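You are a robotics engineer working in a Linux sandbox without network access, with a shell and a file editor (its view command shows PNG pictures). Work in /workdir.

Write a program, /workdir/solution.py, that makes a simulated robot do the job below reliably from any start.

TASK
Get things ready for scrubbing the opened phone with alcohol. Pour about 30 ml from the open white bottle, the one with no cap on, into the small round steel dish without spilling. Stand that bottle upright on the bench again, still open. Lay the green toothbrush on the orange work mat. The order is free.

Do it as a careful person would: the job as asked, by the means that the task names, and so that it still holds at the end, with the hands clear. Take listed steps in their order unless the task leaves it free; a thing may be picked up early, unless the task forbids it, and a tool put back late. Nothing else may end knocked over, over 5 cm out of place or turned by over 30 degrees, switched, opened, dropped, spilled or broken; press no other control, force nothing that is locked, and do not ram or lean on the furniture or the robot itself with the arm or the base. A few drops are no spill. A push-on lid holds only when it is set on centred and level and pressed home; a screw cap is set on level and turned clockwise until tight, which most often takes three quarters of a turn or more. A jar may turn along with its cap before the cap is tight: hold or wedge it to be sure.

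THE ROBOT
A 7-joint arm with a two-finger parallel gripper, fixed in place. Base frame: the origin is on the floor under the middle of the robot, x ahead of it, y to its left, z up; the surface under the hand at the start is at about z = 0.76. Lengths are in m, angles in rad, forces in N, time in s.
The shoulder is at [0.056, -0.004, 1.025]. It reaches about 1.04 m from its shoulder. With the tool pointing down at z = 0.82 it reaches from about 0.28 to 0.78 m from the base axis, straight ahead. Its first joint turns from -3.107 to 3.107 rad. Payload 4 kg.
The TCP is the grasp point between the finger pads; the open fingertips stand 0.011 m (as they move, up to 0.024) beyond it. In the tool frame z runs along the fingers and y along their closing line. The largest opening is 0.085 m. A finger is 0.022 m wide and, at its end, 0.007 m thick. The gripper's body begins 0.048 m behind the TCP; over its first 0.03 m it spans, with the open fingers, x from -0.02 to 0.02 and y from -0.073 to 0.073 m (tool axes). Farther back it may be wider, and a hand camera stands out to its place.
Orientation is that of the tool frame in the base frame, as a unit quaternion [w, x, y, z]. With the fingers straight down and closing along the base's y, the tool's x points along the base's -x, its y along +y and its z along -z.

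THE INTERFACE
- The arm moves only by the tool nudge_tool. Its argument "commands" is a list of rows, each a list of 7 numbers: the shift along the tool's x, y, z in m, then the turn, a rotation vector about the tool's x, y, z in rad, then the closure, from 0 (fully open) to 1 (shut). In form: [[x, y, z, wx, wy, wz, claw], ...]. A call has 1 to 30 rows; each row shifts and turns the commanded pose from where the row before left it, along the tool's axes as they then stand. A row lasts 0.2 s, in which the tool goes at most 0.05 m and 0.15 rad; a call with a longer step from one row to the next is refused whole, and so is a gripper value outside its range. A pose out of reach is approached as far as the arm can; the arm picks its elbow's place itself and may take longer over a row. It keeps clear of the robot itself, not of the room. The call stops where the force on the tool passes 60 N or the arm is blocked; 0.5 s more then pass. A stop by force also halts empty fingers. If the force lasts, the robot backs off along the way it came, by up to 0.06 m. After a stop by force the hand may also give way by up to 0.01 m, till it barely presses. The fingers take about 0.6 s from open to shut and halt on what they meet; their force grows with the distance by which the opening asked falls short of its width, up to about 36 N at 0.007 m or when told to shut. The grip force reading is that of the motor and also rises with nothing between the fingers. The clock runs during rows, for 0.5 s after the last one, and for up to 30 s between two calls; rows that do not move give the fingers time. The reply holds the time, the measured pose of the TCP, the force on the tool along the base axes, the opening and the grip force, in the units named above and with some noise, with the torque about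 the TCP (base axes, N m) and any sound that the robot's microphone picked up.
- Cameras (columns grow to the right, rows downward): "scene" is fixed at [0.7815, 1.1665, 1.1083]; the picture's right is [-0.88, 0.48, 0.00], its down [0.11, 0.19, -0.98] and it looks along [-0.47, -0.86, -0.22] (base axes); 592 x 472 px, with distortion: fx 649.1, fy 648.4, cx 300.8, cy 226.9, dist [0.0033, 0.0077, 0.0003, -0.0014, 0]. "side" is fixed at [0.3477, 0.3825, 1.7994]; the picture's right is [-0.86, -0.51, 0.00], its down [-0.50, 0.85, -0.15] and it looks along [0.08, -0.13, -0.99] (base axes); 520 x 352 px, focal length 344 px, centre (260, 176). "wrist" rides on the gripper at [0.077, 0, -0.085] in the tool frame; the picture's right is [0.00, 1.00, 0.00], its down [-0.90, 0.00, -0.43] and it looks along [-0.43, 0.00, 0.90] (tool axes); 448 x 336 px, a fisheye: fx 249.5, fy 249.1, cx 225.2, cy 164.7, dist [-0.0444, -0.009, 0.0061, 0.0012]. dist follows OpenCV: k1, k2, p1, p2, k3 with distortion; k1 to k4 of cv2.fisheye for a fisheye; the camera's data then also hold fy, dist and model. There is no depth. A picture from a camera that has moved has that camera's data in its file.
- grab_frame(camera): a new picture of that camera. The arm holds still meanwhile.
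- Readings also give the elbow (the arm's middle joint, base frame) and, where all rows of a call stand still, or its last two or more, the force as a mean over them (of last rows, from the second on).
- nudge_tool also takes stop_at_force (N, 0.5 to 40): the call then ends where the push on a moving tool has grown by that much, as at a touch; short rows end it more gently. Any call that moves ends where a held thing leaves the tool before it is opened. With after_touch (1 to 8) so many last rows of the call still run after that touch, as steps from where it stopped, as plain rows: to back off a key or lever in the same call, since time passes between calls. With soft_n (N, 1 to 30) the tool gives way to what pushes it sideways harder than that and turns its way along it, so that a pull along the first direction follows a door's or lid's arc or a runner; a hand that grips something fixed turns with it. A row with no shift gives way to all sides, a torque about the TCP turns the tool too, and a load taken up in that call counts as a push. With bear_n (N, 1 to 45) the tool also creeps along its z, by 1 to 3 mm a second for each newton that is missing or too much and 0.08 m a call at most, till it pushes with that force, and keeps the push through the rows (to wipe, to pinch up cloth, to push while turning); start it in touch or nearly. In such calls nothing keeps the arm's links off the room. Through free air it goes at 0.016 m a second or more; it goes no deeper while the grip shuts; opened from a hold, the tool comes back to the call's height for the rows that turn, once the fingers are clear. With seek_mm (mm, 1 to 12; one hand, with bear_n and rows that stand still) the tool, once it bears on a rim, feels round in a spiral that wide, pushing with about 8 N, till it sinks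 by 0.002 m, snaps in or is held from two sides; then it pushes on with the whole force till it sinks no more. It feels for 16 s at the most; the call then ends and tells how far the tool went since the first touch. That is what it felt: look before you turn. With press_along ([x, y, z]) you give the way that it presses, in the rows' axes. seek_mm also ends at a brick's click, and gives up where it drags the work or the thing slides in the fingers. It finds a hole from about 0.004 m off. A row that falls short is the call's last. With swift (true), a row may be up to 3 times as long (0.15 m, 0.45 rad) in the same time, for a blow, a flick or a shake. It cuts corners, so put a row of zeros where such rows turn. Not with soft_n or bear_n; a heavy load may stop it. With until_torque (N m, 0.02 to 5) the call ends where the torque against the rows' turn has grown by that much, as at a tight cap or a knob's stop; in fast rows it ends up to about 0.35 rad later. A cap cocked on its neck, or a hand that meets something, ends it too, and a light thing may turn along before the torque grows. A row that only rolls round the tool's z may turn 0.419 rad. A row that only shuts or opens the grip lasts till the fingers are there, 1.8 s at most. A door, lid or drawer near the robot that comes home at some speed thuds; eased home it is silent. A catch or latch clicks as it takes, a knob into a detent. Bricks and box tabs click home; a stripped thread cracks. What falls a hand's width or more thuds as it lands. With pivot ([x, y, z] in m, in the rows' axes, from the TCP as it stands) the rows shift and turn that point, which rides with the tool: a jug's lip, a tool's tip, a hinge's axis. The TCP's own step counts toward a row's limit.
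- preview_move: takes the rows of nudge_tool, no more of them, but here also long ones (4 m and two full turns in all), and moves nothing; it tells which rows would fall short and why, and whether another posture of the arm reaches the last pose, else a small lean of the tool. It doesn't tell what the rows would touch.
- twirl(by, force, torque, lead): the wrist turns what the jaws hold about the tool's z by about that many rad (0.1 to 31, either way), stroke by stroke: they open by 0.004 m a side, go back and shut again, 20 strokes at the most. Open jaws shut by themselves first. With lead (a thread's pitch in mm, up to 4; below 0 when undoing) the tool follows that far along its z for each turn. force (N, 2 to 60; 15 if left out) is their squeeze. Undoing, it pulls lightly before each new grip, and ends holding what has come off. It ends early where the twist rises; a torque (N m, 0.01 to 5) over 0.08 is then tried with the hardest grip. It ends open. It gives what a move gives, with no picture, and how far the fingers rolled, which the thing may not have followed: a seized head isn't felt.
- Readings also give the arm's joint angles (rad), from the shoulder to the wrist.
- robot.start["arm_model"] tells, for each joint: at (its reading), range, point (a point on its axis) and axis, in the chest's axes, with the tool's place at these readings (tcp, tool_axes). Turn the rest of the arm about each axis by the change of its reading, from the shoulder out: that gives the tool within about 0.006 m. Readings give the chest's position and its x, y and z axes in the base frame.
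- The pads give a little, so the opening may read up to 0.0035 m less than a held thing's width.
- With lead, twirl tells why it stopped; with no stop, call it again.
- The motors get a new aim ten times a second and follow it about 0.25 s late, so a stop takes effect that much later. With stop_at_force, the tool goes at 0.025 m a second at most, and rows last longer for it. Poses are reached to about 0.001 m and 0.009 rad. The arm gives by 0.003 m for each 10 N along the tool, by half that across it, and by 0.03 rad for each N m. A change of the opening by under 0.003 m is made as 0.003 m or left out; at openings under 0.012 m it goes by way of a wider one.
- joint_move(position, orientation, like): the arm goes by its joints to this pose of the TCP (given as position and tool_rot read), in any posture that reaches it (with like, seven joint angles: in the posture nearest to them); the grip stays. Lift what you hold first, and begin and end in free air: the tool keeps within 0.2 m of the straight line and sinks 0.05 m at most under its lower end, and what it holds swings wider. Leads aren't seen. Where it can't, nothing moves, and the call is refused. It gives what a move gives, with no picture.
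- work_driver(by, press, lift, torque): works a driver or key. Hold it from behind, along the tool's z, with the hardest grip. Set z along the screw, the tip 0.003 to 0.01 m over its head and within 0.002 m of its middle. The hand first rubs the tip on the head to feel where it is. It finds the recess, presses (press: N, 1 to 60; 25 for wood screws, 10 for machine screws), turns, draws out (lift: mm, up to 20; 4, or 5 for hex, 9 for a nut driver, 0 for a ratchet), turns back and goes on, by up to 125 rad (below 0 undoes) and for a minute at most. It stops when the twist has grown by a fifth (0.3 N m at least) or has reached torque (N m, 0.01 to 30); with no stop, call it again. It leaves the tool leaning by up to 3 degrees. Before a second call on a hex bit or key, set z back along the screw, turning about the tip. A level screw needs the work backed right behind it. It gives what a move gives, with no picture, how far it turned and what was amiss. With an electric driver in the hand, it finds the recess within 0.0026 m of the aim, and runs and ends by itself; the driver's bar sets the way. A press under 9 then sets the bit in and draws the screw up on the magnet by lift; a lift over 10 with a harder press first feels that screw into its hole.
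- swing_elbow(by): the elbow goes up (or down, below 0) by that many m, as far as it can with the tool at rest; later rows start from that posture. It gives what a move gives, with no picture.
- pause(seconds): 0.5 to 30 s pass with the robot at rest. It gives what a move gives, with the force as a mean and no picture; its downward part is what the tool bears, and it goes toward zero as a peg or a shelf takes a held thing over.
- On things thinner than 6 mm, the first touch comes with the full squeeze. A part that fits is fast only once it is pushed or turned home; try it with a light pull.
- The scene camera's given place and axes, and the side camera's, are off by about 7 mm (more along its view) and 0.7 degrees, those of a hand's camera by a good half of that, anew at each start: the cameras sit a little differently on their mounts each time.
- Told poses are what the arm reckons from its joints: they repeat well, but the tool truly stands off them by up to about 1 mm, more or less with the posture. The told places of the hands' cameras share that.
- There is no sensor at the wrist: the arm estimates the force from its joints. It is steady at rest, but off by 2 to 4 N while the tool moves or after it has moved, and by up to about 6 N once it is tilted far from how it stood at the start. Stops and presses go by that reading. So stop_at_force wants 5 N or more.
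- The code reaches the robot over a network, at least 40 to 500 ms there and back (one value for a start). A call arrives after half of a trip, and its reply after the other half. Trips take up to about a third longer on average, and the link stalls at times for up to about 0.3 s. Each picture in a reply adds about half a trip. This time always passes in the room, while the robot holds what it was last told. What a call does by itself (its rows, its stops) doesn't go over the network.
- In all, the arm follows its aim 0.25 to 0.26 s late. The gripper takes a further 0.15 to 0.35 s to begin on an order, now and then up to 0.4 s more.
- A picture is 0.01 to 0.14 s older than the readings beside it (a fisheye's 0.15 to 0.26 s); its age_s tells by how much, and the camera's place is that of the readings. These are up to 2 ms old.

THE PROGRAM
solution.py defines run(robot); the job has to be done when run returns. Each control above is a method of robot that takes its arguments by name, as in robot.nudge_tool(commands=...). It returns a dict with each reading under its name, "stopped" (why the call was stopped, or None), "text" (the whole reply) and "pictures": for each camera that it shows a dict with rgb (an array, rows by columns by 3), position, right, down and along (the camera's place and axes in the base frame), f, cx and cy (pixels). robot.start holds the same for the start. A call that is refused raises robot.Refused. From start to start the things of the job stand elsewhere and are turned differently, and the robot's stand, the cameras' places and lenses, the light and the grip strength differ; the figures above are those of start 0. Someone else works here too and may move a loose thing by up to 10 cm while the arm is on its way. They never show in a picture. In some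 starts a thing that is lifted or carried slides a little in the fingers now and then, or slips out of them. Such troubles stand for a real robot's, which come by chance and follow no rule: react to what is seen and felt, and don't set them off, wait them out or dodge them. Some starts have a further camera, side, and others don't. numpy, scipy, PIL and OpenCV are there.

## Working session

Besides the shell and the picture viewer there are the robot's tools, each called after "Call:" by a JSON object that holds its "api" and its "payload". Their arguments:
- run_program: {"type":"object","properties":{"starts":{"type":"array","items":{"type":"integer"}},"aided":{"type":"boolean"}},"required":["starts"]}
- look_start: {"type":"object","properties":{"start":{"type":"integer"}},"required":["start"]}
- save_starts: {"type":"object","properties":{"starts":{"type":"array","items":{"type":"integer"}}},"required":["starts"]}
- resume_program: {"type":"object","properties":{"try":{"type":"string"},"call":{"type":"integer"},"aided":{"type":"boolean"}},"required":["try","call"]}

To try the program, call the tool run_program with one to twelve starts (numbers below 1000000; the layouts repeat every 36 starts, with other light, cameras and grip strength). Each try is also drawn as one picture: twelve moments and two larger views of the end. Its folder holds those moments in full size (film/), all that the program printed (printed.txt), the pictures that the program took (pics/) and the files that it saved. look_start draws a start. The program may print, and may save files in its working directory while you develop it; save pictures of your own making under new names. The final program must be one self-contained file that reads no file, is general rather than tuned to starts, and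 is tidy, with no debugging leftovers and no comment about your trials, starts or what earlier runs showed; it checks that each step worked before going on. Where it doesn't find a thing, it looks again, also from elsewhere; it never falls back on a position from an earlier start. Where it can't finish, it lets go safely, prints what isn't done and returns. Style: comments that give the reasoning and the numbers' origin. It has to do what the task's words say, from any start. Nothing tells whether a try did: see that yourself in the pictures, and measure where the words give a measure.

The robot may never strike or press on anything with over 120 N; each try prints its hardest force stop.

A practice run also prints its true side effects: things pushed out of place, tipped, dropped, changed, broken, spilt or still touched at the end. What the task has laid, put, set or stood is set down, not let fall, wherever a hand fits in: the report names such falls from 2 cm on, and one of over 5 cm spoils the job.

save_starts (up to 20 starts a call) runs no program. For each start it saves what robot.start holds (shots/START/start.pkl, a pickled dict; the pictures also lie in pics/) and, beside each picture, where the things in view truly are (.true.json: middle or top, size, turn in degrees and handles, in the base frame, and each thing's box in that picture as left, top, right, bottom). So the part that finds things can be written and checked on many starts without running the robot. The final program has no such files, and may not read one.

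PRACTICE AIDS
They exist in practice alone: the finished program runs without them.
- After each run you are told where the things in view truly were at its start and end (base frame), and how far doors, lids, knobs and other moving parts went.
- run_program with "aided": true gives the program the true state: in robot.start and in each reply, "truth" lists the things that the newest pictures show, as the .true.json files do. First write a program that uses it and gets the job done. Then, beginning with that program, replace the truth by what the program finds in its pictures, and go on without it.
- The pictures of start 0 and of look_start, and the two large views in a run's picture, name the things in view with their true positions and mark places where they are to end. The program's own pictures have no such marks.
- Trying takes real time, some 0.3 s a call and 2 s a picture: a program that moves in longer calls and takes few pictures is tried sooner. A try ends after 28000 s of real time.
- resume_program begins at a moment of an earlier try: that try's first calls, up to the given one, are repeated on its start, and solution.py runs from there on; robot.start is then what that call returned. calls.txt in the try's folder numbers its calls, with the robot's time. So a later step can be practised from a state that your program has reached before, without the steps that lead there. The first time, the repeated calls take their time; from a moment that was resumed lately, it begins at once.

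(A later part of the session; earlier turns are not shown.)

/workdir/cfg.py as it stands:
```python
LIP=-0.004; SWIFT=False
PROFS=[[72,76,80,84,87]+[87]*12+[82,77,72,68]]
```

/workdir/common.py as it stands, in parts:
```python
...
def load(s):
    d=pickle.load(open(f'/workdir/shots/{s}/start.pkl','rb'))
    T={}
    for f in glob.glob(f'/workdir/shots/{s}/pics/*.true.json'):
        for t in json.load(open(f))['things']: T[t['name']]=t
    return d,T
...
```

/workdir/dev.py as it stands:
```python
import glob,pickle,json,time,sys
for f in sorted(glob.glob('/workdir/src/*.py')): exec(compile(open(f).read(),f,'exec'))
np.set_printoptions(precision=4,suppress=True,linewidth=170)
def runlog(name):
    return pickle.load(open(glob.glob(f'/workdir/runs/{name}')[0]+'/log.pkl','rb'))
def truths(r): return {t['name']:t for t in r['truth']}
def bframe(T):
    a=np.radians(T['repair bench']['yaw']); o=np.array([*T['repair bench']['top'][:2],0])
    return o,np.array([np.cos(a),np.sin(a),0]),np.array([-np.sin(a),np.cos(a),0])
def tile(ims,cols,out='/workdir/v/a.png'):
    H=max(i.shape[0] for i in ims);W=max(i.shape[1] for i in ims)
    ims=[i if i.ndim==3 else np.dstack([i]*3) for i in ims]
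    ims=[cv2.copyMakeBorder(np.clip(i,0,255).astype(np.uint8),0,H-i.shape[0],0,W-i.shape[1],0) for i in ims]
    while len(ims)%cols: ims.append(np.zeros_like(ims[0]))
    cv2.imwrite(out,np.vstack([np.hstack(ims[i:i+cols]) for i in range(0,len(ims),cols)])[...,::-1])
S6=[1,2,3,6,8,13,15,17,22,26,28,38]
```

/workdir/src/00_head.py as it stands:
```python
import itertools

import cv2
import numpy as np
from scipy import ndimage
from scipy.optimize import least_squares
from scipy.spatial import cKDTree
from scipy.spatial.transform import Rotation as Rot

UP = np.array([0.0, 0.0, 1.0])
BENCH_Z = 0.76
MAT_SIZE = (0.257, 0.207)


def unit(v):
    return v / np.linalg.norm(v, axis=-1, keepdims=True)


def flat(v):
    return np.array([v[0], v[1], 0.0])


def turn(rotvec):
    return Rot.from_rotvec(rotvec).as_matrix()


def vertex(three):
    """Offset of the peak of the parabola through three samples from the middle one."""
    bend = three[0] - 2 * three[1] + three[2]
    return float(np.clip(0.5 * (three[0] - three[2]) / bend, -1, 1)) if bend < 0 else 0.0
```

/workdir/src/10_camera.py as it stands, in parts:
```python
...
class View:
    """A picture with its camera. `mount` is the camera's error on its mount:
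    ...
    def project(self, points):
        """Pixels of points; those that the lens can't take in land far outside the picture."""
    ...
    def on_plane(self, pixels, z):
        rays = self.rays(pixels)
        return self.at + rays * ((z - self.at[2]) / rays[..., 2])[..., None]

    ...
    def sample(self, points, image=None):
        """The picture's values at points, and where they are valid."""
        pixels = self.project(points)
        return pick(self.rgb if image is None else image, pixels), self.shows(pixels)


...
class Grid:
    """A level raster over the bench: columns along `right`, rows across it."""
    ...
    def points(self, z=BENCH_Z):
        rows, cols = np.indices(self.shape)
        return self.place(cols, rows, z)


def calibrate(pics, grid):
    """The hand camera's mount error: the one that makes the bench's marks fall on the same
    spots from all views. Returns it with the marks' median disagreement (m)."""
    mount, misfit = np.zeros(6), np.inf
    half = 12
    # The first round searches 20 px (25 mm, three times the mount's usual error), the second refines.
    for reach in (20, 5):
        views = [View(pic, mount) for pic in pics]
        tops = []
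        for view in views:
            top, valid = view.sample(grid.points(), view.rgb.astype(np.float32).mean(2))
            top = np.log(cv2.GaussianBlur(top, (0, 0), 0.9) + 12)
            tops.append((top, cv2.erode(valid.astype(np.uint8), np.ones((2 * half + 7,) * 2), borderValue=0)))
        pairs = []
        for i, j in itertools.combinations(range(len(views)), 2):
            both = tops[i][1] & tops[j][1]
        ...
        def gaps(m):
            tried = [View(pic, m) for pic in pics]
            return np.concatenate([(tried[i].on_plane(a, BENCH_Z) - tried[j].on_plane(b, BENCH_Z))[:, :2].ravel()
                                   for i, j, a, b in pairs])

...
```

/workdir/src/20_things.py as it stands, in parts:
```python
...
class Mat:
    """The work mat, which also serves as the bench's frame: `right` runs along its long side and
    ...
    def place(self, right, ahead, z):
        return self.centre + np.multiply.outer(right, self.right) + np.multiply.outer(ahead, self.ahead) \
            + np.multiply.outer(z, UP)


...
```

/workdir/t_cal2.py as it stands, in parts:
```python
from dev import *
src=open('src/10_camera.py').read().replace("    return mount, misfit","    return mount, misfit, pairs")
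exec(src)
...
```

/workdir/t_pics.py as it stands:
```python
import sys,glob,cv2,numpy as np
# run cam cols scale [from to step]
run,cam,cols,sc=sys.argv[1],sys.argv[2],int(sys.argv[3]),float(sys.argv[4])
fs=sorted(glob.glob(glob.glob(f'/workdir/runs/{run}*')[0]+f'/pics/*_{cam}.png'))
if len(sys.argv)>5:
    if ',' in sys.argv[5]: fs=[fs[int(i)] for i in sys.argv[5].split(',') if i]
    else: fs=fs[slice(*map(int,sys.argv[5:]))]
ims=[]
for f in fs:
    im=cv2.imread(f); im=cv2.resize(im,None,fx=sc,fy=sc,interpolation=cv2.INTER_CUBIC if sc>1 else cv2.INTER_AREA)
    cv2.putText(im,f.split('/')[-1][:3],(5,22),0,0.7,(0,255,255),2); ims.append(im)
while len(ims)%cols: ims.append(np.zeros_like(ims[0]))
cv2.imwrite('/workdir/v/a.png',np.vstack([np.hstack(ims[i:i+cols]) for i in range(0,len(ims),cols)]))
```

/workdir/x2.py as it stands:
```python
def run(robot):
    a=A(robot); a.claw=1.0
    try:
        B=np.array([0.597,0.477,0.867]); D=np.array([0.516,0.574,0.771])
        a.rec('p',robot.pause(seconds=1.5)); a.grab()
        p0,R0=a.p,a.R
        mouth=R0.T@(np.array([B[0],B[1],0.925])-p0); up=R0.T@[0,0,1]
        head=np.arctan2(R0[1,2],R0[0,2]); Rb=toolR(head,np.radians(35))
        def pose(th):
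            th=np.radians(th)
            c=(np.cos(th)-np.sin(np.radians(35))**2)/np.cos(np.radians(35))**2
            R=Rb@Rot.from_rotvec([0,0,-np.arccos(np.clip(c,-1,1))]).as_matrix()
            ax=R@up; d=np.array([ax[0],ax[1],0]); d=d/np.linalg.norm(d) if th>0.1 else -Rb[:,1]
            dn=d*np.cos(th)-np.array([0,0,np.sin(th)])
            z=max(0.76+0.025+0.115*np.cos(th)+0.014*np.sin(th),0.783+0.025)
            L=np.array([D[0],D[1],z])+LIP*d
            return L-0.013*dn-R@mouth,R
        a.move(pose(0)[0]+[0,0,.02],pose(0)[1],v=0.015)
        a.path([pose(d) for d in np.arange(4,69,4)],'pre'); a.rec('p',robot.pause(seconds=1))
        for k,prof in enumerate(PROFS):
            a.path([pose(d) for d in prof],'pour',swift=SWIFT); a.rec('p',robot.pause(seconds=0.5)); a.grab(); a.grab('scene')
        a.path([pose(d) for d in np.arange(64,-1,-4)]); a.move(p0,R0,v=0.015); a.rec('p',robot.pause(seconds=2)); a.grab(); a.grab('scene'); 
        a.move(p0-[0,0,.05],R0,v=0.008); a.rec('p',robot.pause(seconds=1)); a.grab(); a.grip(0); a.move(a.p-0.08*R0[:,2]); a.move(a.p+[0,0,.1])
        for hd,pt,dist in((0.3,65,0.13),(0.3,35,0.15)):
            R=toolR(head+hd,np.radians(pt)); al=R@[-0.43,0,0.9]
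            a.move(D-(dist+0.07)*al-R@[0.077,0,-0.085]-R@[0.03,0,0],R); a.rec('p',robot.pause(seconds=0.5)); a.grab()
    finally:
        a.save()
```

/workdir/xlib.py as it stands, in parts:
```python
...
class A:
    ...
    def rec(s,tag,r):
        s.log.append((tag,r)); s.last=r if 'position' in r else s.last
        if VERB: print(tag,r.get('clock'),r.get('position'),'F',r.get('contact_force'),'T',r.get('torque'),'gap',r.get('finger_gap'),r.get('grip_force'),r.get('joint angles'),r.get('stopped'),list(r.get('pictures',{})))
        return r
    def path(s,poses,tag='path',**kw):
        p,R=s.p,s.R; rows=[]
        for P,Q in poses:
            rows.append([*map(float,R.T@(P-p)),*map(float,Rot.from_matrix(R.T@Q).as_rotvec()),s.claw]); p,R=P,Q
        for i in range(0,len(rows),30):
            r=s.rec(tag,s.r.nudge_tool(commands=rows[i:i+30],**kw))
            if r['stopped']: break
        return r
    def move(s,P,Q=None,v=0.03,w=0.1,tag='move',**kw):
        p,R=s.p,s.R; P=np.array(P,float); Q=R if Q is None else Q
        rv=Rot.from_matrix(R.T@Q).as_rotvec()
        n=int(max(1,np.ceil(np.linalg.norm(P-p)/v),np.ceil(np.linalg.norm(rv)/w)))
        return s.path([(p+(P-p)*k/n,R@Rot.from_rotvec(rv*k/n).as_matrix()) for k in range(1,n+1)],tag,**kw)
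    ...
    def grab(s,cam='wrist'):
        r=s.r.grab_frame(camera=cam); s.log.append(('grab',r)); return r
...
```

```bash
cd /workdir && cat >> dev.py <<'E'
S9=[0,4,6,7,9,14,16,21,25,38]
def grabs(log): return [r for n,k,r in log if n=='grab_frame' and k['camera']=='wrist']
def wpics(log): return [r['pictures']['wrist'] for r in grabs(log)]
def alltruth(log):
    T={}
    for n,k,r in log:
        if isinstance(r,dict):
            for t in r.get('truth',[]): T.setdefault(t['name'],t)
    return T
def truemat(T):
    m=T['silicone work mat']; a=np.radians(m['yaw']); return Mat(np.array(m['centre']),np.array([np.cos(a),np.sin(a),0]))
E
cat > t_cal3.py <<'E'
from dev import *
out={}
for s in S9:
    log=runlog(f'009_start{s}'); P=wpics(log); T=alltruth(log); mat=truemat(T)
    g=Grid(mat.place(.18,.13,0),(.62,.56),.00125,mat.right)
    t=time.time(); m,mis=calibrate([P[i] for i in (0,1,4,7)],g); t=time.time()-t
    m2,mis2=calibrate([P[i] for i in (0,2,5,8)],g)
    m3,mis3=calibrate([P[i] for i in (0,3,6,9,10)],g)
    f=lambda m:np.r_[m[:3]*1000,np.degrees(m[3:])].round(1)
    print(s,f(m),round(mis*1000,2),f(m2),round(mis2*1000,2),f(m3),round(t,1)); out[s]=m
pickle.dump(out,open('mounts9.pkl','wb'))
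E
python t_cal3.py; python t_pics.py 009_start6 wrist 4 0.9 1 16 1
```

```text
0 [ 4.3  2.3  4.3 -0.   0.4  0.4] 0.77 [ 2.2  2.5  5.3 -0.1  0.5  0.5] 0.78 [4.2 3.6 5.2 0.1 0.4 0.4] 0.6
4 [ 0.4 -0.1 -3.1 -0.  -0.1  0.3] 0.78 [ 0.7  0.4 -3.1  0.  -0.1  0.4] 0.81 [-0.8 -0.  -3.  -0.   0.   0.3] 0.6
6 [ 2.8  3.   5.4 -0.5 -0.5  0.4] 0.98 [ 2.2  3.1  5.5 -0.7 -0.5  0.6] 1.06 [ 2.8  4.1  6.4 -0.4 -0.5  0.4] 0.5
7 [ 3.   2.5 -1.2 -0.2 -0.2  0.3] 0.83 [ 2.8  2.  -1.4 -0.2 -0.1  0.2] 0.76 [ 2.2  2.5 -1.  -0.2 -0.2  0.3] 0.8
9 [-1.1 -1.9  4.  -0.3  0.6 -0. ] 0.81 [-1.4 -1.3  4.2 -0.3  0.6 -0. ] 0.8 [-2.5 -1.7  4.6 -0.3  0.7 -0.1] 0.6
14 [1.2 0.4 7.  0.  0.3 0.3] 0.94 [ 0.6  0.3  6.4 -0.   0.3  0.3] 0.92 [1.3 0.5 7.3 0.1 0.2 0.2] 0.6
16 [-1.8  1.  -4.   0.   0.2  0.4] 0.77 [-3.1  0.5 -3.9 -0.1  0.3  0.4] 0.96 [-3.3  0.9 -3.8  0.1  0.3  0.3] 0.6
21 [ 3.4 -1.   3.8 -0.4  0.3  0.1] 0.94 [ 3.5 -0.5  2.9 -0.3  0.3  0.1] 0.84 [ 2.3 -0.2  5.1 -0.2  0.4  0. ] 0.6
25 [1.9 2.2 1.1 0.6 0.8 0. ] 0.85 [1.1 1.5 0.1 0.4 0.9 0.1] 0.83 [1.3 2.4 0.2 0.5 0.9 0. ] 0.6
38 [-1.2  4.2 -1.7  0.3 -0.3 -0. ] 0.82 [-2.4  3.9 -2.1  0.1 -0.2 -0. ] 0.83 [-1.8  3.4 -2.2  0.1 -0.3 -0. ] 0.6
```

View /workdir/v/a.png

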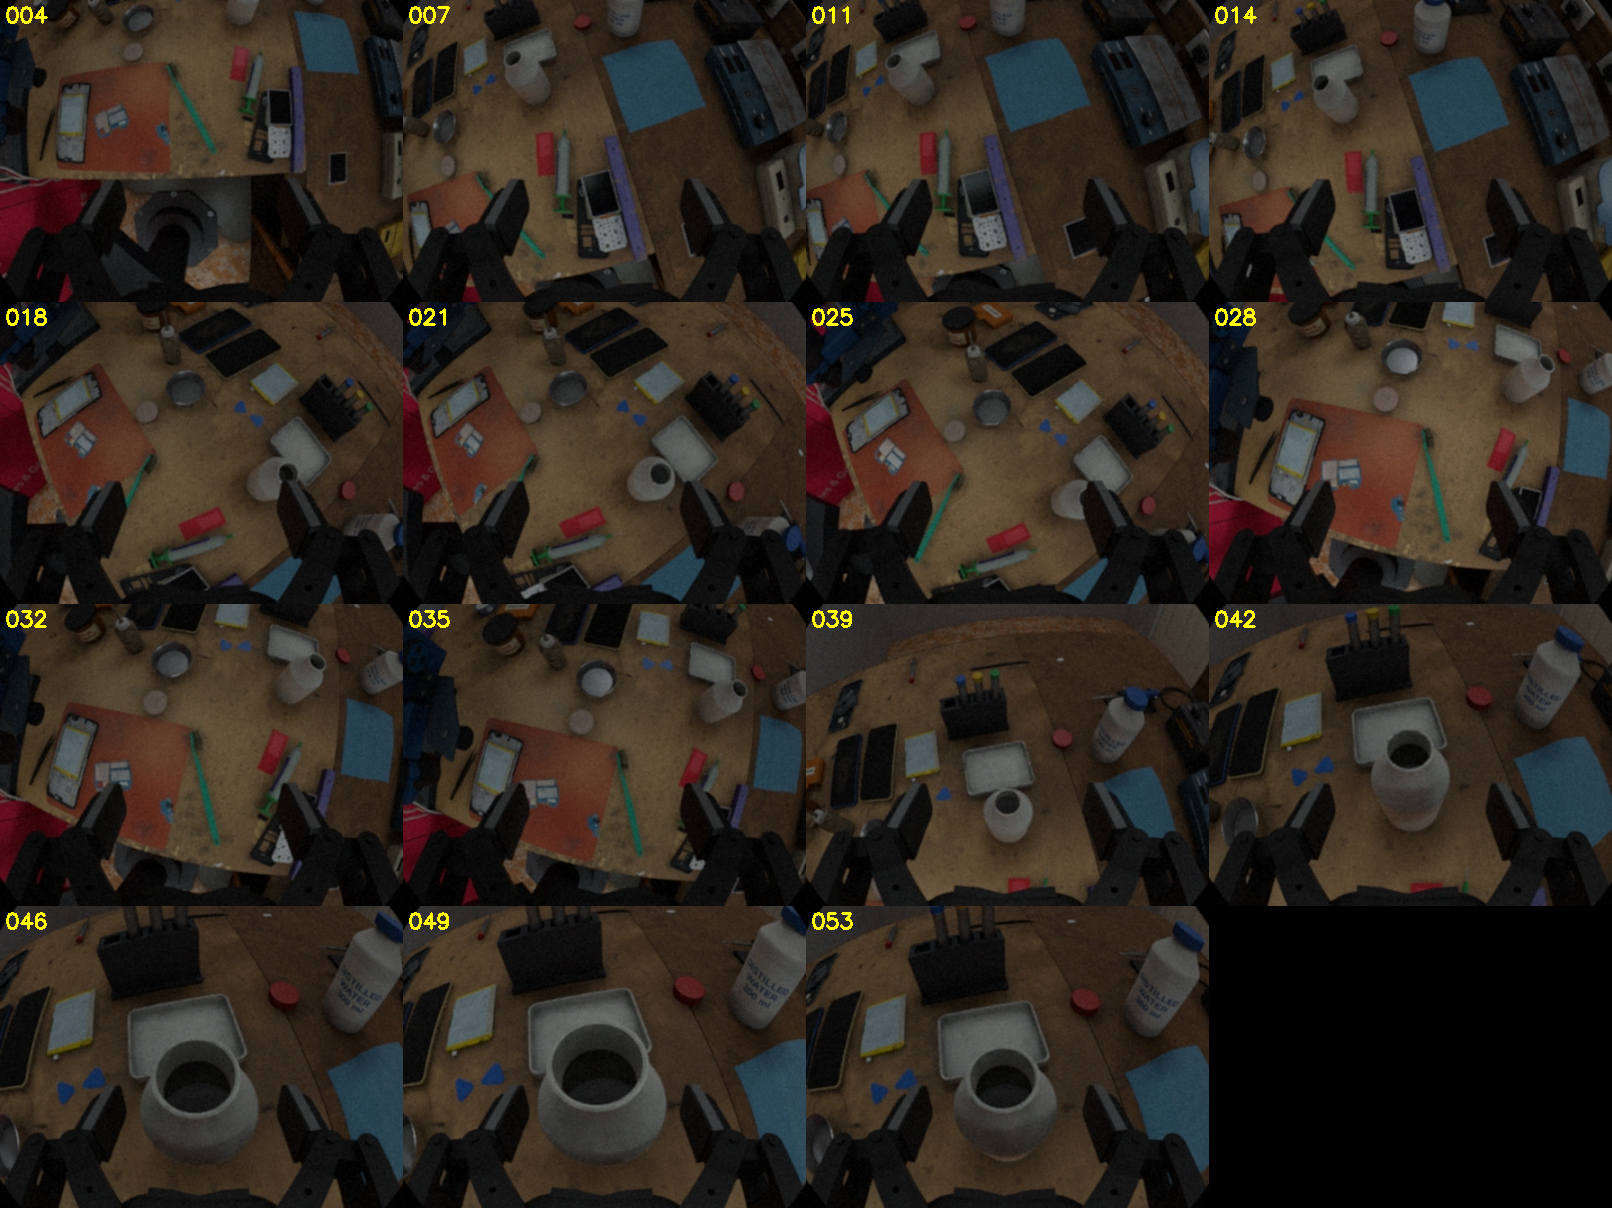

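```bash
cd /workdir && cat > t_ring.py <<'E'
from dev import *
M=pickle.load(open('mounts9.pkl','rb'))
ims=[]
for s in [0,4,6,9,14,16,21,25,38]:
    log=runlog(f'009_start{s}'); P=wpics(log); T=alltruth(log)
    B=np.array(T['alcohol refill bottle']['centre']); D=np.array(T['steel dish']['centre'])
    for i,c,z,size in((13,B,.875,.04),(4,D,.783,.1),(7,D,.783,.1),(1,D,.783,.1)):
        V=View(P[i],M[s]); g=Grid(c,(size,size),size/190)
        im=V.sample(g.points(z))[0].astype(float); im*=235/np.percentile(im,99); im=np.clip(im,0,255).astype(np.uint8)
        r=(.0139 if z>.8 else .034)/g.step
        for a in np.arange(0,6.28,.393): cv2.circle(im,(int(95+r*np.cos(a)),int(95+r*np.sin(a))),1,(255,0,0),-1)
        ims.append(im[::-1])
tile(ims,8)
E
python t_ring.py
```

```text
(no output)
```

View /workdir/v/a.png

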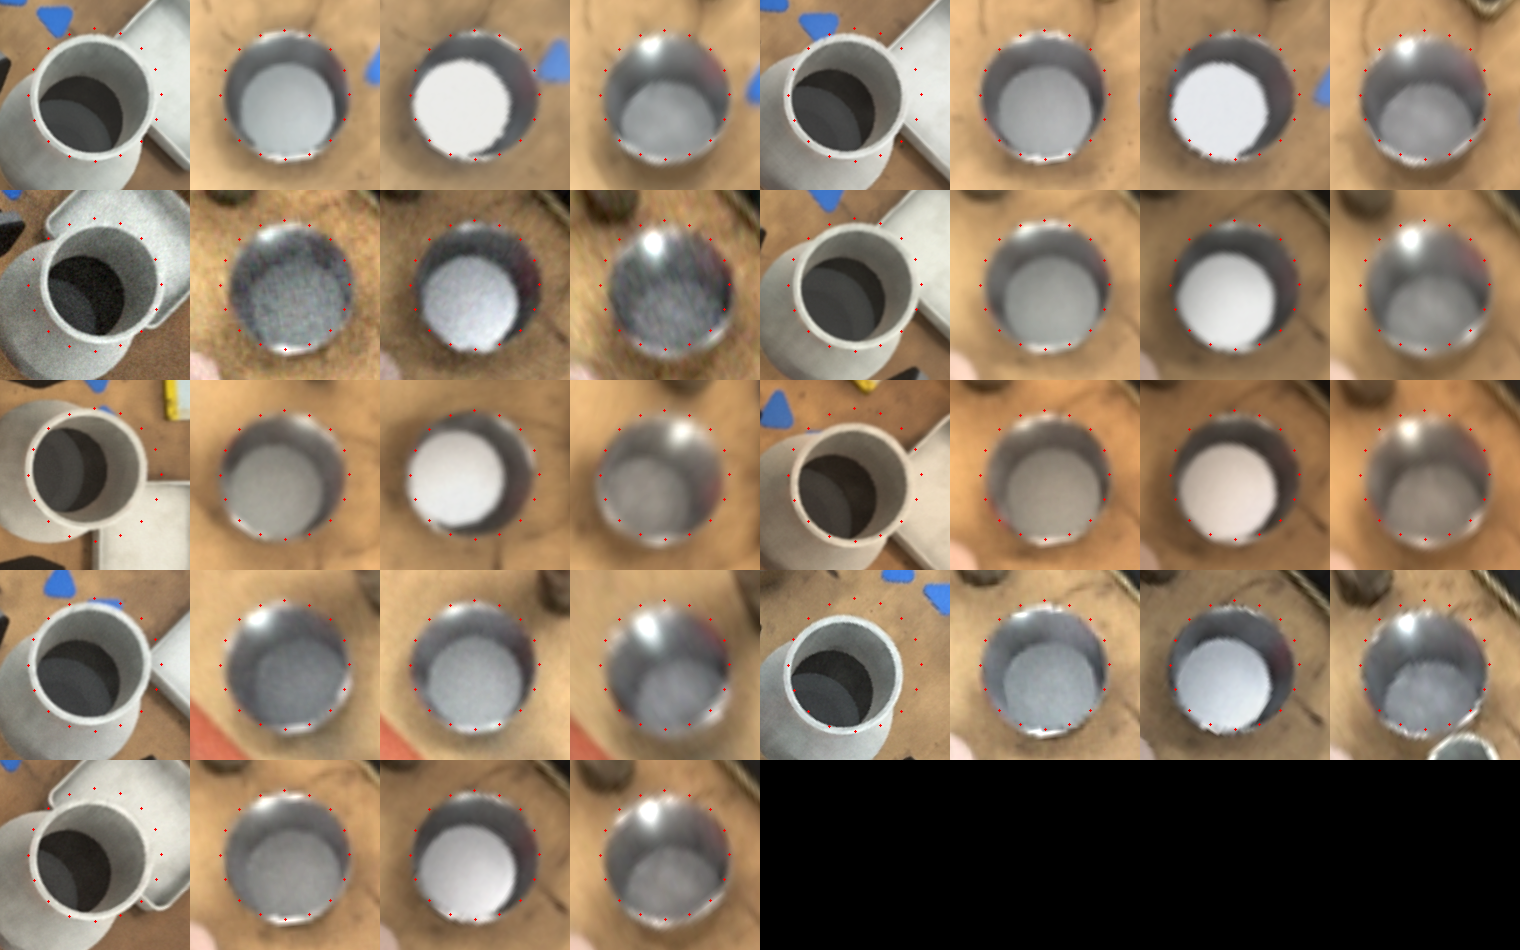

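```bash
cd /workdir && cat > t_ring2.py <<'E'
from dev import *
M=pickle.load(open('mounts9.pkl','rb'))
A=np.linspace(0,2*np.pi,72,endpoint=False); E=np.stack([np.cos(A),np.sin(A),0*A],1)
def edges(V,G,c,r,sign,w):
    rs=r+np.linspace(-w,w,41)
    prof=V.sample(c+rs[None,:,None]*E[:,None],G)[0]
    d=sign*np.gradient(ndimage.gaussian_filter1d(prof,1.5,axis=1),axis=1)
    k=d[:,1:-1].argmax(1)+1
    rr=np.array([rs[j]+(rs[1]-rs[0])*vertex(d[i,j-1:j+2]) for i,j in enumerate(k)])
    return c+rr[:,None]*E,d[np.arange(72),k]
def circ(P,w,c,r):
    x=least_squares(lambda x:np.sqrt(np.clip(w/np.median(w),0,1))*(np.linalg.norm(P[:,:2]-x[:2],axis=1)-x[2]),[*c[:2],r],loss='cauchy',f_scale=.00015,x_scale=.001).x
    return np.r_[x[:2],c[2]],x[2]
for s in [0,4,6,9,14,16,21,25,38]:
    log=runlog(f'009_start{s}'); P=wpics(log); T=alltruth(log)
    B=np.array(T['alcohol refill bottle']['centre']); B[2]=.875; rows=[]
    for i in (11,12,13,14):
        V=View(P[i],M[s]); G=cv2.GaussianBlur(V.rgb.astype(np.float32).mean(2),(0,0),.6)
        g=Grid(B,(.01,.01),.0003); C=g.points(.875).reshape(-1,3)
        L=np.log(G+8)
        sc=np.tanh((V.sample(C[:,None]+.012*E,L)[0]-V.sample(C[:,None]+.0105*E,L)[0])/.2).mean(1)+.5*np.tanh((V.sample(C[:,None]+.012*E,L)[0]-V.sample(C[:,None]+.0135*E,L)[0])/.2).mean(1)
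        c=C[sc.argmax()]; ri=.0113
        for w in(.001,.0007): c,ri=circ(*edges(V,G,c,ri,1,w),c,ri)
        co,ro=circ(*edges(V,G,c,ri+.0014,-1,.0007),c,ri+.0014)
        rows.append([V.at[2]-.875,ri,ro,*(c-B)[:2]])
    R=np.array(rows); h=R[:,0]
    # true R, dz: r_app = R*h/(h+dz)
    f=np.polyfit(1/h[1:],1/((R[1:,1]+R[1:,2])/2),1)
    print(s,'h',(h*1e3).round(0),'ri',(R[:,1]*1e3).round(2),'ro',(R[:,2]*1e3).round(2),'Rmid %.2f dz %.1f'%(1e3/f[1],f[0]/f[1]*1e3),'dxy',(R[2,3:]*1e3).round(1))
E
python t_ring2.py
```

```text
0 h [104.  61.  51.  76.] ri [11.75 11.72 11.68 11.72] ro [13.47 13.34 13.26 13.36] Rmid 12.69 dz 0.9 dxy [-0.4 -0.6]
4 h [112.  68.  59.  83.] ri [11.64 11.63 11.6  11.68] ro [13.43 13.25 13.22 13.31] Rmid 12.71 dz 1.4 dxy [-1.9 -0.4]
6 h [103.  59.  50.  73.] ri [11.69 11.62 11.53 11.65] ro [13.46 13.3  13.15 13.31] Rmid 12.81 dz 1.8 dxy [1.5 0.7]
9 h [106.  63.  53.  78.] ri [11.67 11.72 11.67 11.75] ro [13.51 13.41 13.34 13.44] Rmid 12.79 dz 1.2 dxy [ 0.2 -0.4]
14 h [102.  60.  50.  75.] ri [11.38 11.36 11.23 11.39] ro [13.25 12.99 12.84 13.08] Rmid 12.66 dz 2.5 dxy [-2.   1.1]
16 h [112.  69.  59.  84.] ri [11.54 11.5  11.43 11.54] ro [13.43 13.17 13.1  13.21] Rmid 12.65 dz 1.8 dxy [-0.6 -2.3]
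21 h [106.  64.  53.  78.] ri [11.51 11.34 11.3  11.45] ro [13.32 12.93 12.93 13.12] Rmid 12.63 dz 2.3 dxy [-1.2  0.2]
25 h [107.  64.  54.  78.] ri [11.48 11.18 11.06 11.28] ro [13.04 12.68 12.55 12.79] Rmid 12.59 dz 3.6 dxy [-2.6 -2.2]
38 h [108.  65.  55.  80.] ri [11.62 11.47 11.42 11.54] ro [13.36 13.02 12.88 13.08] Rmid 12.67 dz 2.3 dxy [-0.9 -0.9]
```

```bash
cd /workdir && python - <<'E'
s=open('src/00_head.py').read()
s=s.replace("MAT_SIZE = (0.257, 0.207)\n","""MAT_SIZE = (0.257, 0.207)
BOTTLE_HEIGHT, BOTTLE_RADIUS = 0.115, 0.027
NECK_RADIUS, NECK_LENGTH, SHOULDER_HEIGHT, WALL = 0.0135, 0.015, 0.078, 0.0016
DISH_RADIUS, DISH_HEIGHT = 0.0335, 0.023
""")
open('src/00_head.py','w').write(s)
s=open('src/10_camera.py').read()
s=s.replace("tried[i].on_plane(a, BENCH_Z) - tried[j].on_plane(b, BENCH_Z)","tried[i].on_plane(a, marks_z) - tried[j].on_plane(b, marks_z)")
s=s.replace("    half = 12\n","    half = 12\n    # Many of the marks lie on the mat and on thin parts, so on average they stand 2 mm proud.\n    marks_z = BENCH_Z + 0.002\n")
open('src/10_camera.py','w').write(s)
E
cat > src/22_round.py <<'E'
# ---------------------------------------------------------------- the bottle and the dish

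def spokes(axis, count):
    """Unit vectors round an axis."""
    first = unit(np.cross(axis, np.eye(3)[np.argmin(np.abs(axis))]))
    angles = np.arange(count)[:, None] * 2 * np.pi / count
    return np.cos(angles) * first + np.sin(angles) * np.cross(axis, first)


def fit_mouth(view, guess, axis, across, along):
    """Centre of the bottle's rim in a close view, sought within `across` of the guess's axis and `along`
    up and down it; None if no rim is there. The rim's known size gives its distance."""
    grey = cv2.GaussianBlur(view.rgb.astype(np.float32).mean(2), (0, 0), 0.7)
    light = np.log(grey + 8)
    out = spokes(axis, 32)
    middle = NECK_RADIUS - WALL / 2

    def score(centres, blur):
        soft = cv2.GaussianBlur(light, (0, 0), blur)
        inside, rim, outside = (view.sample(centres[:, None] + r * out, soft)[0]
                                for r in (middle - 0.002, middle, middle + 0.002))
        # The rim is brighter than the inside all round; behind it there may be something as white.
        return (np.tanh((rim - inside) / 0.15) + 0.5 * np.tanh((rim - outside) / 0.15)).mean(1)

    # The search runs along the line of sight in long steps, since distance only changes the rim's size.
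    sight = (guess - view.at) / ((guess - view.at) @ axis)
    best = guess
    for span, rise, step, blur in ((across, along, 0.001, 1.2), (0.0012, 0.004, 0.0003, 0.5)):
        side = np.arange(-span, span + 1e-6, step)
        a, b, c = (m.reshape(-1, 1) for m in np.meshgrid(side, side, np.arange(-rise, rise + 1e-6, 4 * step)))
        centres = best + a * out[0] + b * out[8] + c * (axis if step == 0.001 else sight)
        centres = centres[(view.at - centres) @ axis > 0.012]
        scores = score(centres, blur)
        best = centres[scores.argmax()]
    if scores.max() < 0.6:
        return None

    out = spokes(axis, 72)
    offsets = np.linspace(-0.0007, 0.0007, 29)
    for _ in range(2):
        pixels, radii, weights = [], [], []
        for radius, sign in ((NECK_RADIUS - WALL, 1), (NECK_RADIUS, -1)):
            profiles = view.sample(best + (radius + offsets)[:, None] * out[:, None], grey)[0]
            slopes = sign * ndimage.gaussian_filter1d(profiles, 2, axis=1, order=1, mode="nearest")
            peaks = slopes.argmax(1)
            pixels.append(view.project(best + (radius + offsets[peaks])[:, None] * out))
            radii.append(np.full(len(out), radius))
            weights.append(np.clip(slopes.max(1) / np.median(grey) / 0.005, 0, 1))
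        rays, radii, weights = view.rays(np.concatenate(pixels)), np.concatenate(radii), np.concatenate(weights)

        def misses(centre):
            hits = view.at + rays * (((centre - view.at) @ axis) / (rays @ axis))[:, None]
            return weights * (np.linalg.norm(hits - centre, axis=1) - radii)

        best = least_squares(misses, best, loss="cauchy", f_scale=0.00015, x_scale=0.001).x
    return best


def wall_profile(view, mouth, heights):
    """Mean brightness of the standing bottle's far inner wall at these heights over its foot, as seen
    through the neck; NaN where the neck hides it."""
    away = unit(flat(mouth - view.at))
    angles = np.linspace(-0.7, 0.7, 71)[:, None]
    arc = (BOTTLE_RADIUS - WALL) * (np.cos(angles) * away + np.sin(angles) * np.cross(UP, away))
    points = mouth + arc + (heights - BOTTLE_HEIGHT)[:, None, None] * UP
    seen = np.ones(points.shape[:2], bool)
    for z in (mouth[2], mouth[2] - NECK_LENGTH):
        crossing = view.at + (points - view.at) * ((z - view.at[2]) / (points[..., 2:] - view.at[2]))
        # 1.2 mm keeps the white neck's blur out.
        seen &= np.linalg.norm((crossing - mouth)[..., :2], axis=-1) < NECK_RADIUS - WALL - 0.0012
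    values = view.sample(points, view.rgb.astype(np.float32).mean(2))[0]
    return np.ma.array(values, mask=~seen)
E
python t_cal3.py >/dev/null
cat > t_lev.py <<'E'
from dev import *
import matplotlib; matplotlib.use('Agg'); import matplotlib.pyplot as plt
M=pickle.load(open('mounts9.pkl','rb'))
fig,ax=plt.subplots(3,3,figsize=(15,9)); H=np.arange(0.0,.08,.00025)
for a,s in zip(ax.ravel(),[0,4,6,9,14,16,21,25,38]):
    log=runlog(f'009_start{s}'); P=wpics(log); T=alltruth(log)
    B=np.array(T['alcohol refill bottle']['centre']); B[2]=.875; o=[]
    for i in (10,11,12,13,14):
        V=View(P[i],M[s]); m=fit_mouth(V,B+[.004,-.003,0],UP,.012,.004)
        o.append(None if m is None else ((m-B)*1e3).round(1).tolist())
        if i>=12 and m is not None: a.plot(H*1e3,wall_profile(V,m,H).mean(1),label=str(i))
    a.set_title(s); a.grid(); print(s,o)
plt.tight_layout(); plt.savefig('v/a.png',dpi=90)
E
python t_lev.py
```

```text
Traceback (most recent call last):
  File "/workdir/t_lev.py", line 2, in <module>
    import matplotlib; matplotlib.use('Agg'); import matplotlib.pyplot as plt
    ^^^^^^^^^^^^^^^^^
ModuleNotFoundError: No module named 'matplotlib'
```

```bash
cd /workdir && cat >> dev.py <<'E'
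def plot(curves,title='',size=(500,260),xt=10):
    im=np.full((size[1],size[0],3),255,np.uint8)
    X=np.concatenate([np.asarray(c[0],float) for c in curves]); Y=np.concatenate([np.ma.filled(np.ma.asarray(c[1],float),np.nan) for c in curves])
    x0,x1,y0,y1=np.nanmin(X),np.nanmax(X),np.nanmin(Y),np.nanmax(Y)
    fx=lambda x:(x-x0)/(x1-x0)*(size[0]-20)+10; fy=lambda y:size[1]-20-(y-y0)/(y1-y0+1e-9)*(size[1]-40)
    for t in np.arange(np.ceil(x0/xt)*xt,x1,xt):
        cv2.line(im,(int(fx(t)),0),(int(fx(t)),size[1]),(220,220,220)); cv2.putText(im,'%g'%t,(int(fx(t)),size[1]-4),0,.4,(0,0,0))
    for c,col in zip(curves,itertools.cycle([(200,0,0),(0,150,0),(0,0,220),(200,120,0),(150,0,150),(0,150,150)])):
        y=np.ma.filled(np.ma.asarray(c[1],float),np.nan); ok=np.isfinite(y)
        if ok.any(): cv2.polylines(im,[np.c_[fx(np.asarray(c[0])[ok]),fy(y[ok])].astype(np.int32)],False,col,1,cv2.LINE_AA)
    cv2.putText(im,f'{title} [{y0:.3g},{y1:.3g}]',(10,14),0,.5,(0,0,0)); return im
E
cat > t_lev.py <<'E'
from dev import *
M=pickle.load(open('mounts9.pkl','rb'))
H=np.arange(0.0,.08,.00025); ims=[]
for s in [0,4,6,9,14,16,21,25,38]:
    log=runlog(f'009_start{s}'); P=wpics(log); T=alltruth(log)
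    B=np.array(T['alcohol refill bottle']['centre']); B[2]=.875; o=[]; C=[]
    for i in (10,11,12,13,14):
        V=View(P[i],M[s]); m=fit_mouth(V,B+[.004,-.003,0],UP,.012,.004)
        o.append(None if m is None else ((m-B)*1e3).round(1).tolist())
        if i>=12 and m is not None: C.append((H*1e3,wall_profile(V,m,H).mean(1)))
    ims.append(plot(C,s)); print(s,o)
tile(ims,3)
E
time python t_lev.py
```

```text
0 [[0.1, -0.7, 1.7], [-0.2, -1.0, 1.1], [-0.3, -0.4, 0.9], [-0.3, -0.9, 0.8], [-0.2, -0.7, 0.7]]
4 [[-0.9, -0.2, -1.2], [-1.4, -0.5, 0.4], [-1.4, -0.8, 0.6], [-1.4, -0.7, 0.6], [-1.2, -0.6, 0.7]]
6 [[0.8, 0.3, 1.3], [1.2, 0.6, 0.6], [1.1, 0.6, 0.3], [1.4, 0.5, 0.0], [1.2, 0.6, 0.1]]
9 [[0.7, -0.6, 1.1], [0.9, -0.4, 1.0], [0.7, -0.6, 1.2], [0.4, -0.7, 1.1], [0.6, -0.6, 1.3]]
14 [[-1.0, 1.4, -0.1], [-1.2, 1.3, -1.6], [-1.5, 1.2, -1.0], [-1.4, 1.3, -1.1], [-1.5, 1.1, -1.2]]
16 [[0.3, -1.6, 0.1], [0.3, -2.0, -0.1], [0.2, -1.9, -0.4], [0.1, -2.0, -0.3], [0.1, -2.1, -0.3]]
21 [[-0.7, 0.0, -0.3], [-0.7, 0.1, -0.2], [-0.6, 0.1, -1.0], [-0.8, 0.2, -0.6], [-0.6, 0.3, -0.7]]
25 [[-2.3, -2.2, 2.3], [-2.1, -1.3, -2.1], [-2.0, -1.4, -2.3], [-2.0, -1.3, -2.3], [-1.8, -1.1, -2.5]]
38 [[-0.6, -0.6, 3.5], [-0.1, -0.8, 0.4], [0.1, -0.9, -0.2], [-0.2, -0.8, -0.1], [0.1, -0.8, -0.3]]
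real	0m1.986s
user	0m2.070s
sys	0m0.096s
```

View /workdir/v/a.png

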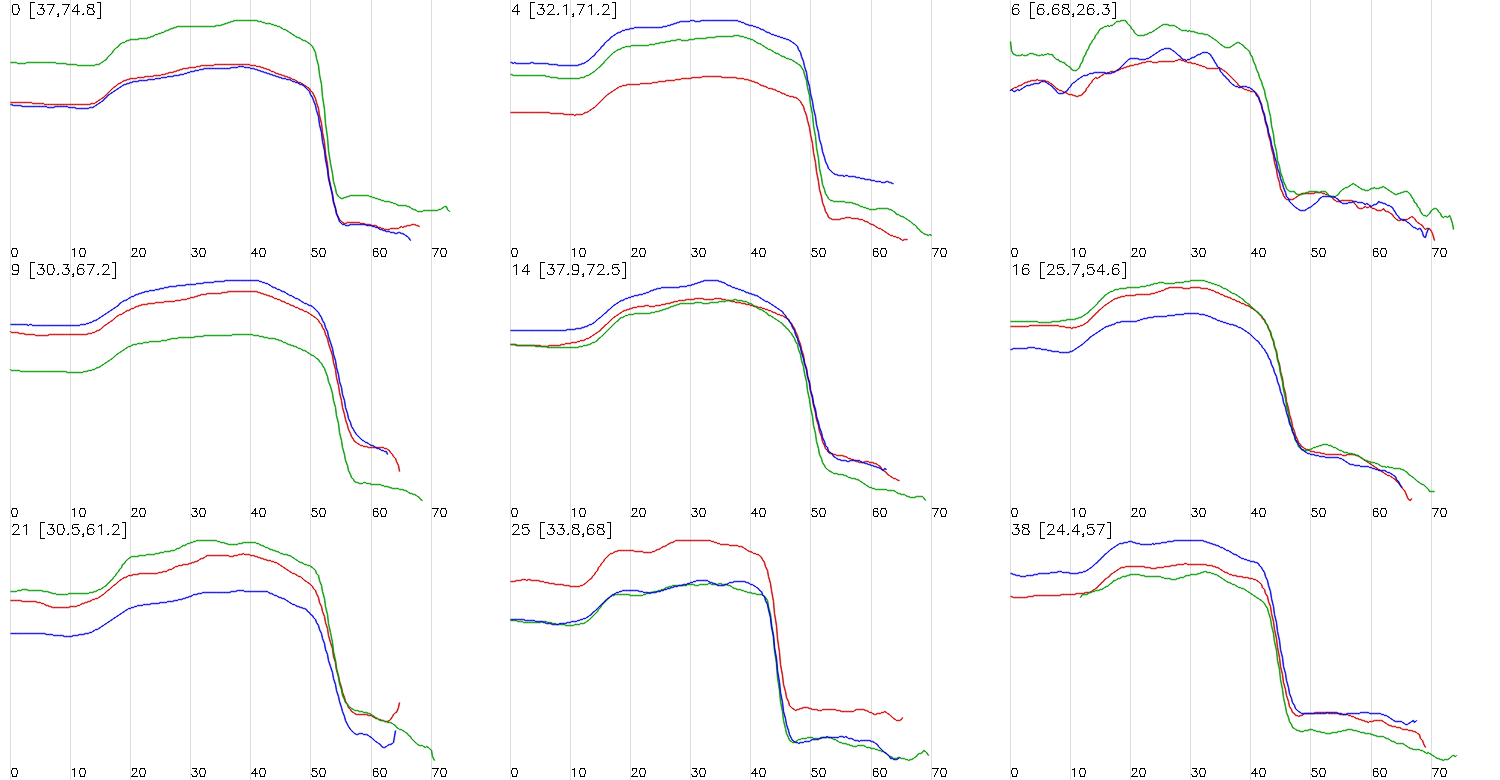

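```bash
cd /workdir && python - <<'E'
s=open('src/22_round.py').read()
i=s.index('def wall_profile')
s=s[:i]+'''def liquid_level(view, mouth):
    """Height of the liquid over the standing bottle's foot, or None. Seen through the neck, the far inner
    wall is dark above the liquid's edge and about half as bright again below it."""
    heights = np.arange(0.004, SHOULDER_HEIGHT, 0.00025)
    away = unit(flat(mouth - view.at))
    angles = np.linspace(-0.7, 0.7, 71)[:, None]
    arc = (BOTTLE_RADIUS - WALL) * (np.cos(angles) * away + np.sin(angles) * np.cross(UP, away))
    points = mouth + arc + (heights - BOTTLE_HEIGHT)[:, None, None] * UP
    seen = np.ones(points.shape[:2], bool)
    for z in (mouth[2], mouth[2] - NECK_LENGTH):
        crossing = view.at + (points - view.at) * ((z - view.at[2]) / (points[..., 2:] - view.at[2]))
        # A margin of 1.2 mm keeps the white neck's blur out.
        seen &= np.linalg.norm((crossing - mouth)[..., :2], axis=-1) < NECK_RADIUS - WALL - 0.0012
    wall = np.where(seen, view.sample(points, view.rgb.astype(np.float32).mean(2))[0], np.nan)
    # The fall in brightness over 3 mm of height; the median over the arc ignores drops on the wall.
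    falls = wall[:-12] - wall[12:]
    rows = np.isfinite(falls).sum(1) >= 15
    if not rows.any():
        return None
    fall = np.zeros(len(falls))
    fall[rows] = np.nanmedian(falls[rows], axis=1) / np.nanmedian(wall)
    fall = ndimage.gaussian_filter1d(fall, 3)
    return heights[fall.argmax() + 6] if fall.max() > 0.08 else None


def millilitres(level):
    return 1e6 * np.pi * (BOTTLE_RADIUS - WALL) ** 2 * (level - WALL)


def kept_at(tilt):
    """What the bottle keeps (ml) at a tilt: its inside below the highest point of the way out, slice by slice."""
    z = np.arange(WALL, BOTTLE_HEIGHT, 0.0002)
    radius = np.interp(z, [SHOULDER_HEIGHT, BOTTLE_HEIGHT - NECK_LENGTH], [BOTTLE_RADIUS, NECK_RADIUS]) - WALL
    surface = (z * np.cos(tilt) - radius * np.sin(tilt))[z > SHOULDER_HEIGHT].max()
    half_angle = np.arccos(np.clip((z * np.cos(tilt) - surface) / np.sin(tilt) / radius, -1, 1))
    return 1e6 * 0.0002 * (radius ** 2 * (half_angle - np.sin(2 * half_angle) / 2)).sum()
'''
open('src/22_round.py','w').write(s)
E
cat > t_lev2.py <<'E'
from dev import *
M=pickle.load(open('mounts9.pkl','rb'))
for s in [0,4,6,9,14,16,21,25,38]:
    log=runlog(f'009_start{s}'); P=wpics(log); T=alltruth(log)
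    B=np.array(T['alcohol refill bottle']['centre']); B[2]=.875; o=[]
    for i in (12,13,14):
        V=View(P[i],M[s]); m=fit_mouth(V,B,UP,.006,.004); o.append(round(liquid_level(V,m)*1e3,2))
    print(s,o,millilitres(np.mean(o)/1e3).round(1))
print([(t,kept_at(np.radians(t)).round(1)) for t in range(72,100,2)])
for run,idx in(('005_start0',(-1,)),('008_start0',(0,-4,-3))):
    log=runlog(run); G=[r for t,r in log if t=='grab' and 'wrist' in r['pictures']]
    for i in idx:
        V=View(G[i]['pictures']['wrist'],M[0]); T=truths(G[i]); B=np.array(T['alcohol refill bottle']['centre'])+.058*UP
        m=fit_mouth(V,B,UP,.006,.004); l=liquid_level(V,m); print(run,i,(m-B),l,l and millilitres(l))
E
python t_lev2.py
```

```text
0 [np.float64(52.5), np.float64(52.5), np.float64(52.5)] 103.2
4 [np.float64(50.75), np.float64(50.5), np.float64(50.5)] 99.3
6 [np.float64(43.25), np.float64(43.5), np.float64(43.5)] 84.8
9 [np.float64(54.5), np.float64(54.5), np.float64(54.5)] 107.2
14 [np.float64(50.0), np.float64(49.75), np.float64(50.0)] 97.9
16 [np.float64(45.25), np.float64(45.25), np.float64(45.25)] 88.5
21 [np.float64(53.5), np.float64(53.25), np.float64(53.5)] 105.0
25 [np.float64(44.5), np.float64(44.25), np.float64(44.25)] 86.6
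38 [np.float64(44.5), np.float64(44.5), np.float64(44.75)] 87.1
[(72, np.float64(132.1)), (74, np.float64(122.2)), (76, np.float64(111.7)), (78, np.float64(100.8)), (80, np.float64(89.7)), (82, np.float64(78.6)), (84, np.float64(67.6)), (86, np.float64(56.9)), (88, np.float64(46.5)), (90, np.float64(36.6)), (92, np.float64(29.3)), (94, np.float64(22.6)), (96, np.float64(16.6)), (98, np.float64(11.6))]
005_start0 -1 [-0.001  -0.0016  0.0006] 0.028750000000000022 55.02843222998829Traceback (most recent call last):
  File "/workdir/t_lev2.py", line 13, in <module>
    V=View(G[i]['pictures']['wrist'],M[0]); T=truths(G[i]); B=np.array(T['alcohol refill bottle']['centre'])+.058*UP
                                              ~~~~~~^^^^^^
  File "/workdir/dev.py", line 6, in truths
    def truths(r): return {t['name']:t for t in r['truth']}
                                                ~^^^^^^^^^
KeyError: 'truth'
```

```bash
cd /workdir && cat > t_lev3.py <<'E'
from dev import *
M=pickle.load(open('mounts9.pkl','rb'))
for run in sys.argv[1:]:
    log=runlog(run+'*'); last=None; out=[]
    G=[]
    for t,r in log:
        if 'position' in r: last=r
        if t=='grab' and 'wrist' in r['pictures']: G.append((r['pictures']['wrist'],last))
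    for i in (0,-4,-3):
        V=View(G[i][0],M[0]); B=np.array([.597,.477,G[i][1]['position'][2]+.065])
        m=fit_mouth(V,B,UP,.006,.004); l=liquid_level(V,m); out.append(round(millilitres(l),1))
    print(run,out,round(out[0]-out[1],1))
E
python t_lev3.py 008; python - <<'E'
from dev import *
log=runlog('005_start0')
last=None
for t,r in log:
    if 'tool_rot' in r:
        w,x,y,z=r['tool_rot']; R=Rot.from_quat([x,y,z,w]).as_matrix()
        if last is None: up=R.T@UP; last=1
        print(t,round(r['clock'],1),np.degrees(np.arccos((R@up)[2])).round(1),end='; ')
E
```

```text
008 [np.float64(104.2), np.float64(79.9), np.float64(79.9)] 24.3
p 36.2 nan; move 38.5 nan; tilt30 42.2 30.1; tilt50 45.0 50.3; tilt60 47.0 60.3; tilt65 48.6 65.5; tilt70 50.2 69.9; p 53.4 69.9; tilt74 55.1 74.4; p 58.3 74.4; tilt78 60.1 78.2; p 63.3 78.2; tilt82 65.4 82.0; p 68.6 81.9; tilt85 70.2 85.4; p 73.4 85.3; tilt88 75.5 88.2; p 78.6 88.2; tilt91 80.2 91.2; p 83.4 91.3; path 89.7 0.5; <stdin>:8: RuntimeWarning: invalid value encountered in arccos
```

```bash
cd /workdir && cat > t_dish.py <<'E'
from dev import *
M=pickle.load(open('mounts9.pkl','rb'))
ims=[]
for run in sys.argv[1:]:
    log=runlog(run+'*'); G=[r['pictures']['wrist'] for t,r in log if t=='grab' and 'wrist' in r['pictures']]
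    for p in G[-2:]:
        V=View(p,M[0]); D=np.array([.516,.574,0]); g=Grid(D,(.08,.08),.0002,np.cross(unit(flat(D-V.at)),UP))
        im=cv2.remap(V.rgb,V.project(g.points(.783)).astype(np.float32),None,cv2.INTER_CUBIC); ims.append(np.clip((im[::-1].astype(float)-30)*1.6,0,255))
        print(V.at-D)
tile(ims,4)
E
python t_dish.py 008
```

```text
[-0.0105 -0.0262  0.9553]
[-0.0606 -0.1086  0.9336]
```

View /workdir/v/a.png

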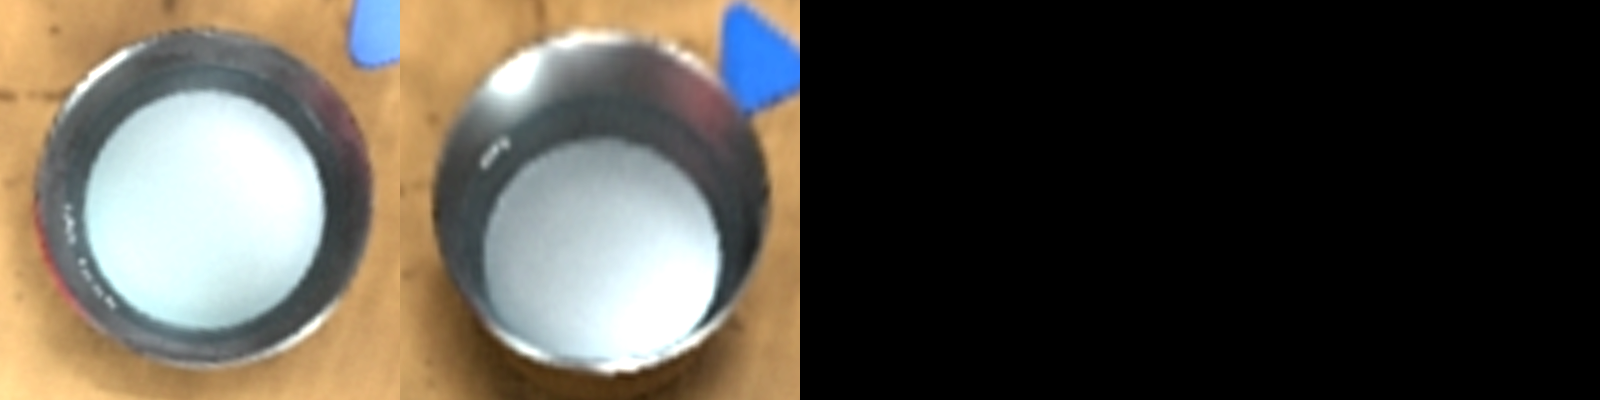

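```bash
cd /workdir && python - <<'E'
s=open('x2.py').read()
i=s.index("        a.move(pose(0)[0]+[0,0,.02]"); j=s.index("        a.move(p0-[0,0,.05]")
s=s[:i]+'''        for k,(top,hold) in enumerate(PROFS):
            a.move(pose(0)[0]+[0,0,.02],pose(0)[1],v=0.015)
            a.path([pose(d) for d in np.arange(4,top-20,4)]+[pose(top-20)],'pre'); a.rec('p',robot.pause(seconds=1))
            prof=[top-16,top-12,top-8,top-4]+[top]*(hold+1)+[top-4.5,top-9,top-13.5,top-18]
            a.path([pose(d) for d in prof],'pour'); a.rec('p',robot.pause(seconds=0.5))
            a.path([pose(d) for d in np.r_[np.arange(top-22,0,-4),0]]); a.move(p0,R0,v=0.015); a.rec('p',robot.pause(seconds=2)); a.grab(); a.grab('scene')
'''+s[j:]
open('x2.py','w').write(s)
E
cat > t_lev3.py <<'E'
from dev import *
M=pickle.load(open('mounts9.pkl','rb')); ims=[]
for run in sys.argv[1:]:
    log=runlog(run+'*'); last=None; out=[]
    G=[]
    for t,r in log:
        if t=='pour': print('pour took',round(r['clock']-last['clock'],2),end=' ')
        if 'position' in r: last=r
        if t=='grab' and 'wrist' in r['pictures']: G.append((r['pictures']['wrist'],last))
        if t=='grab' and 'scene' in r['pictures']: ims.append(cv2.resize(r['pictures']['scene']['rgb'][340:452,110:310],None,fx=2,fy=2,interpolation=cv2.INTER_CUBIC))
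    for i in range(len(G)-3):
        V=View(G[i][0],M[0]); B=np.array([.597,.477,G[i][1]['position'][2]+.065])
        m=fit_mouth(V,B,UP,.006,.004); l=liquid_level(V,m); out.append(l and float(round(millilitres(l),1)))
    print(run,out)
tile(ims,4)
E
echo 'LIP=-0.006; PROFS=[(89,12),(93,12)]' > cfg.py; cat xlib.py cfg.py x2.py > solution.py
```

```text
(no output)
```

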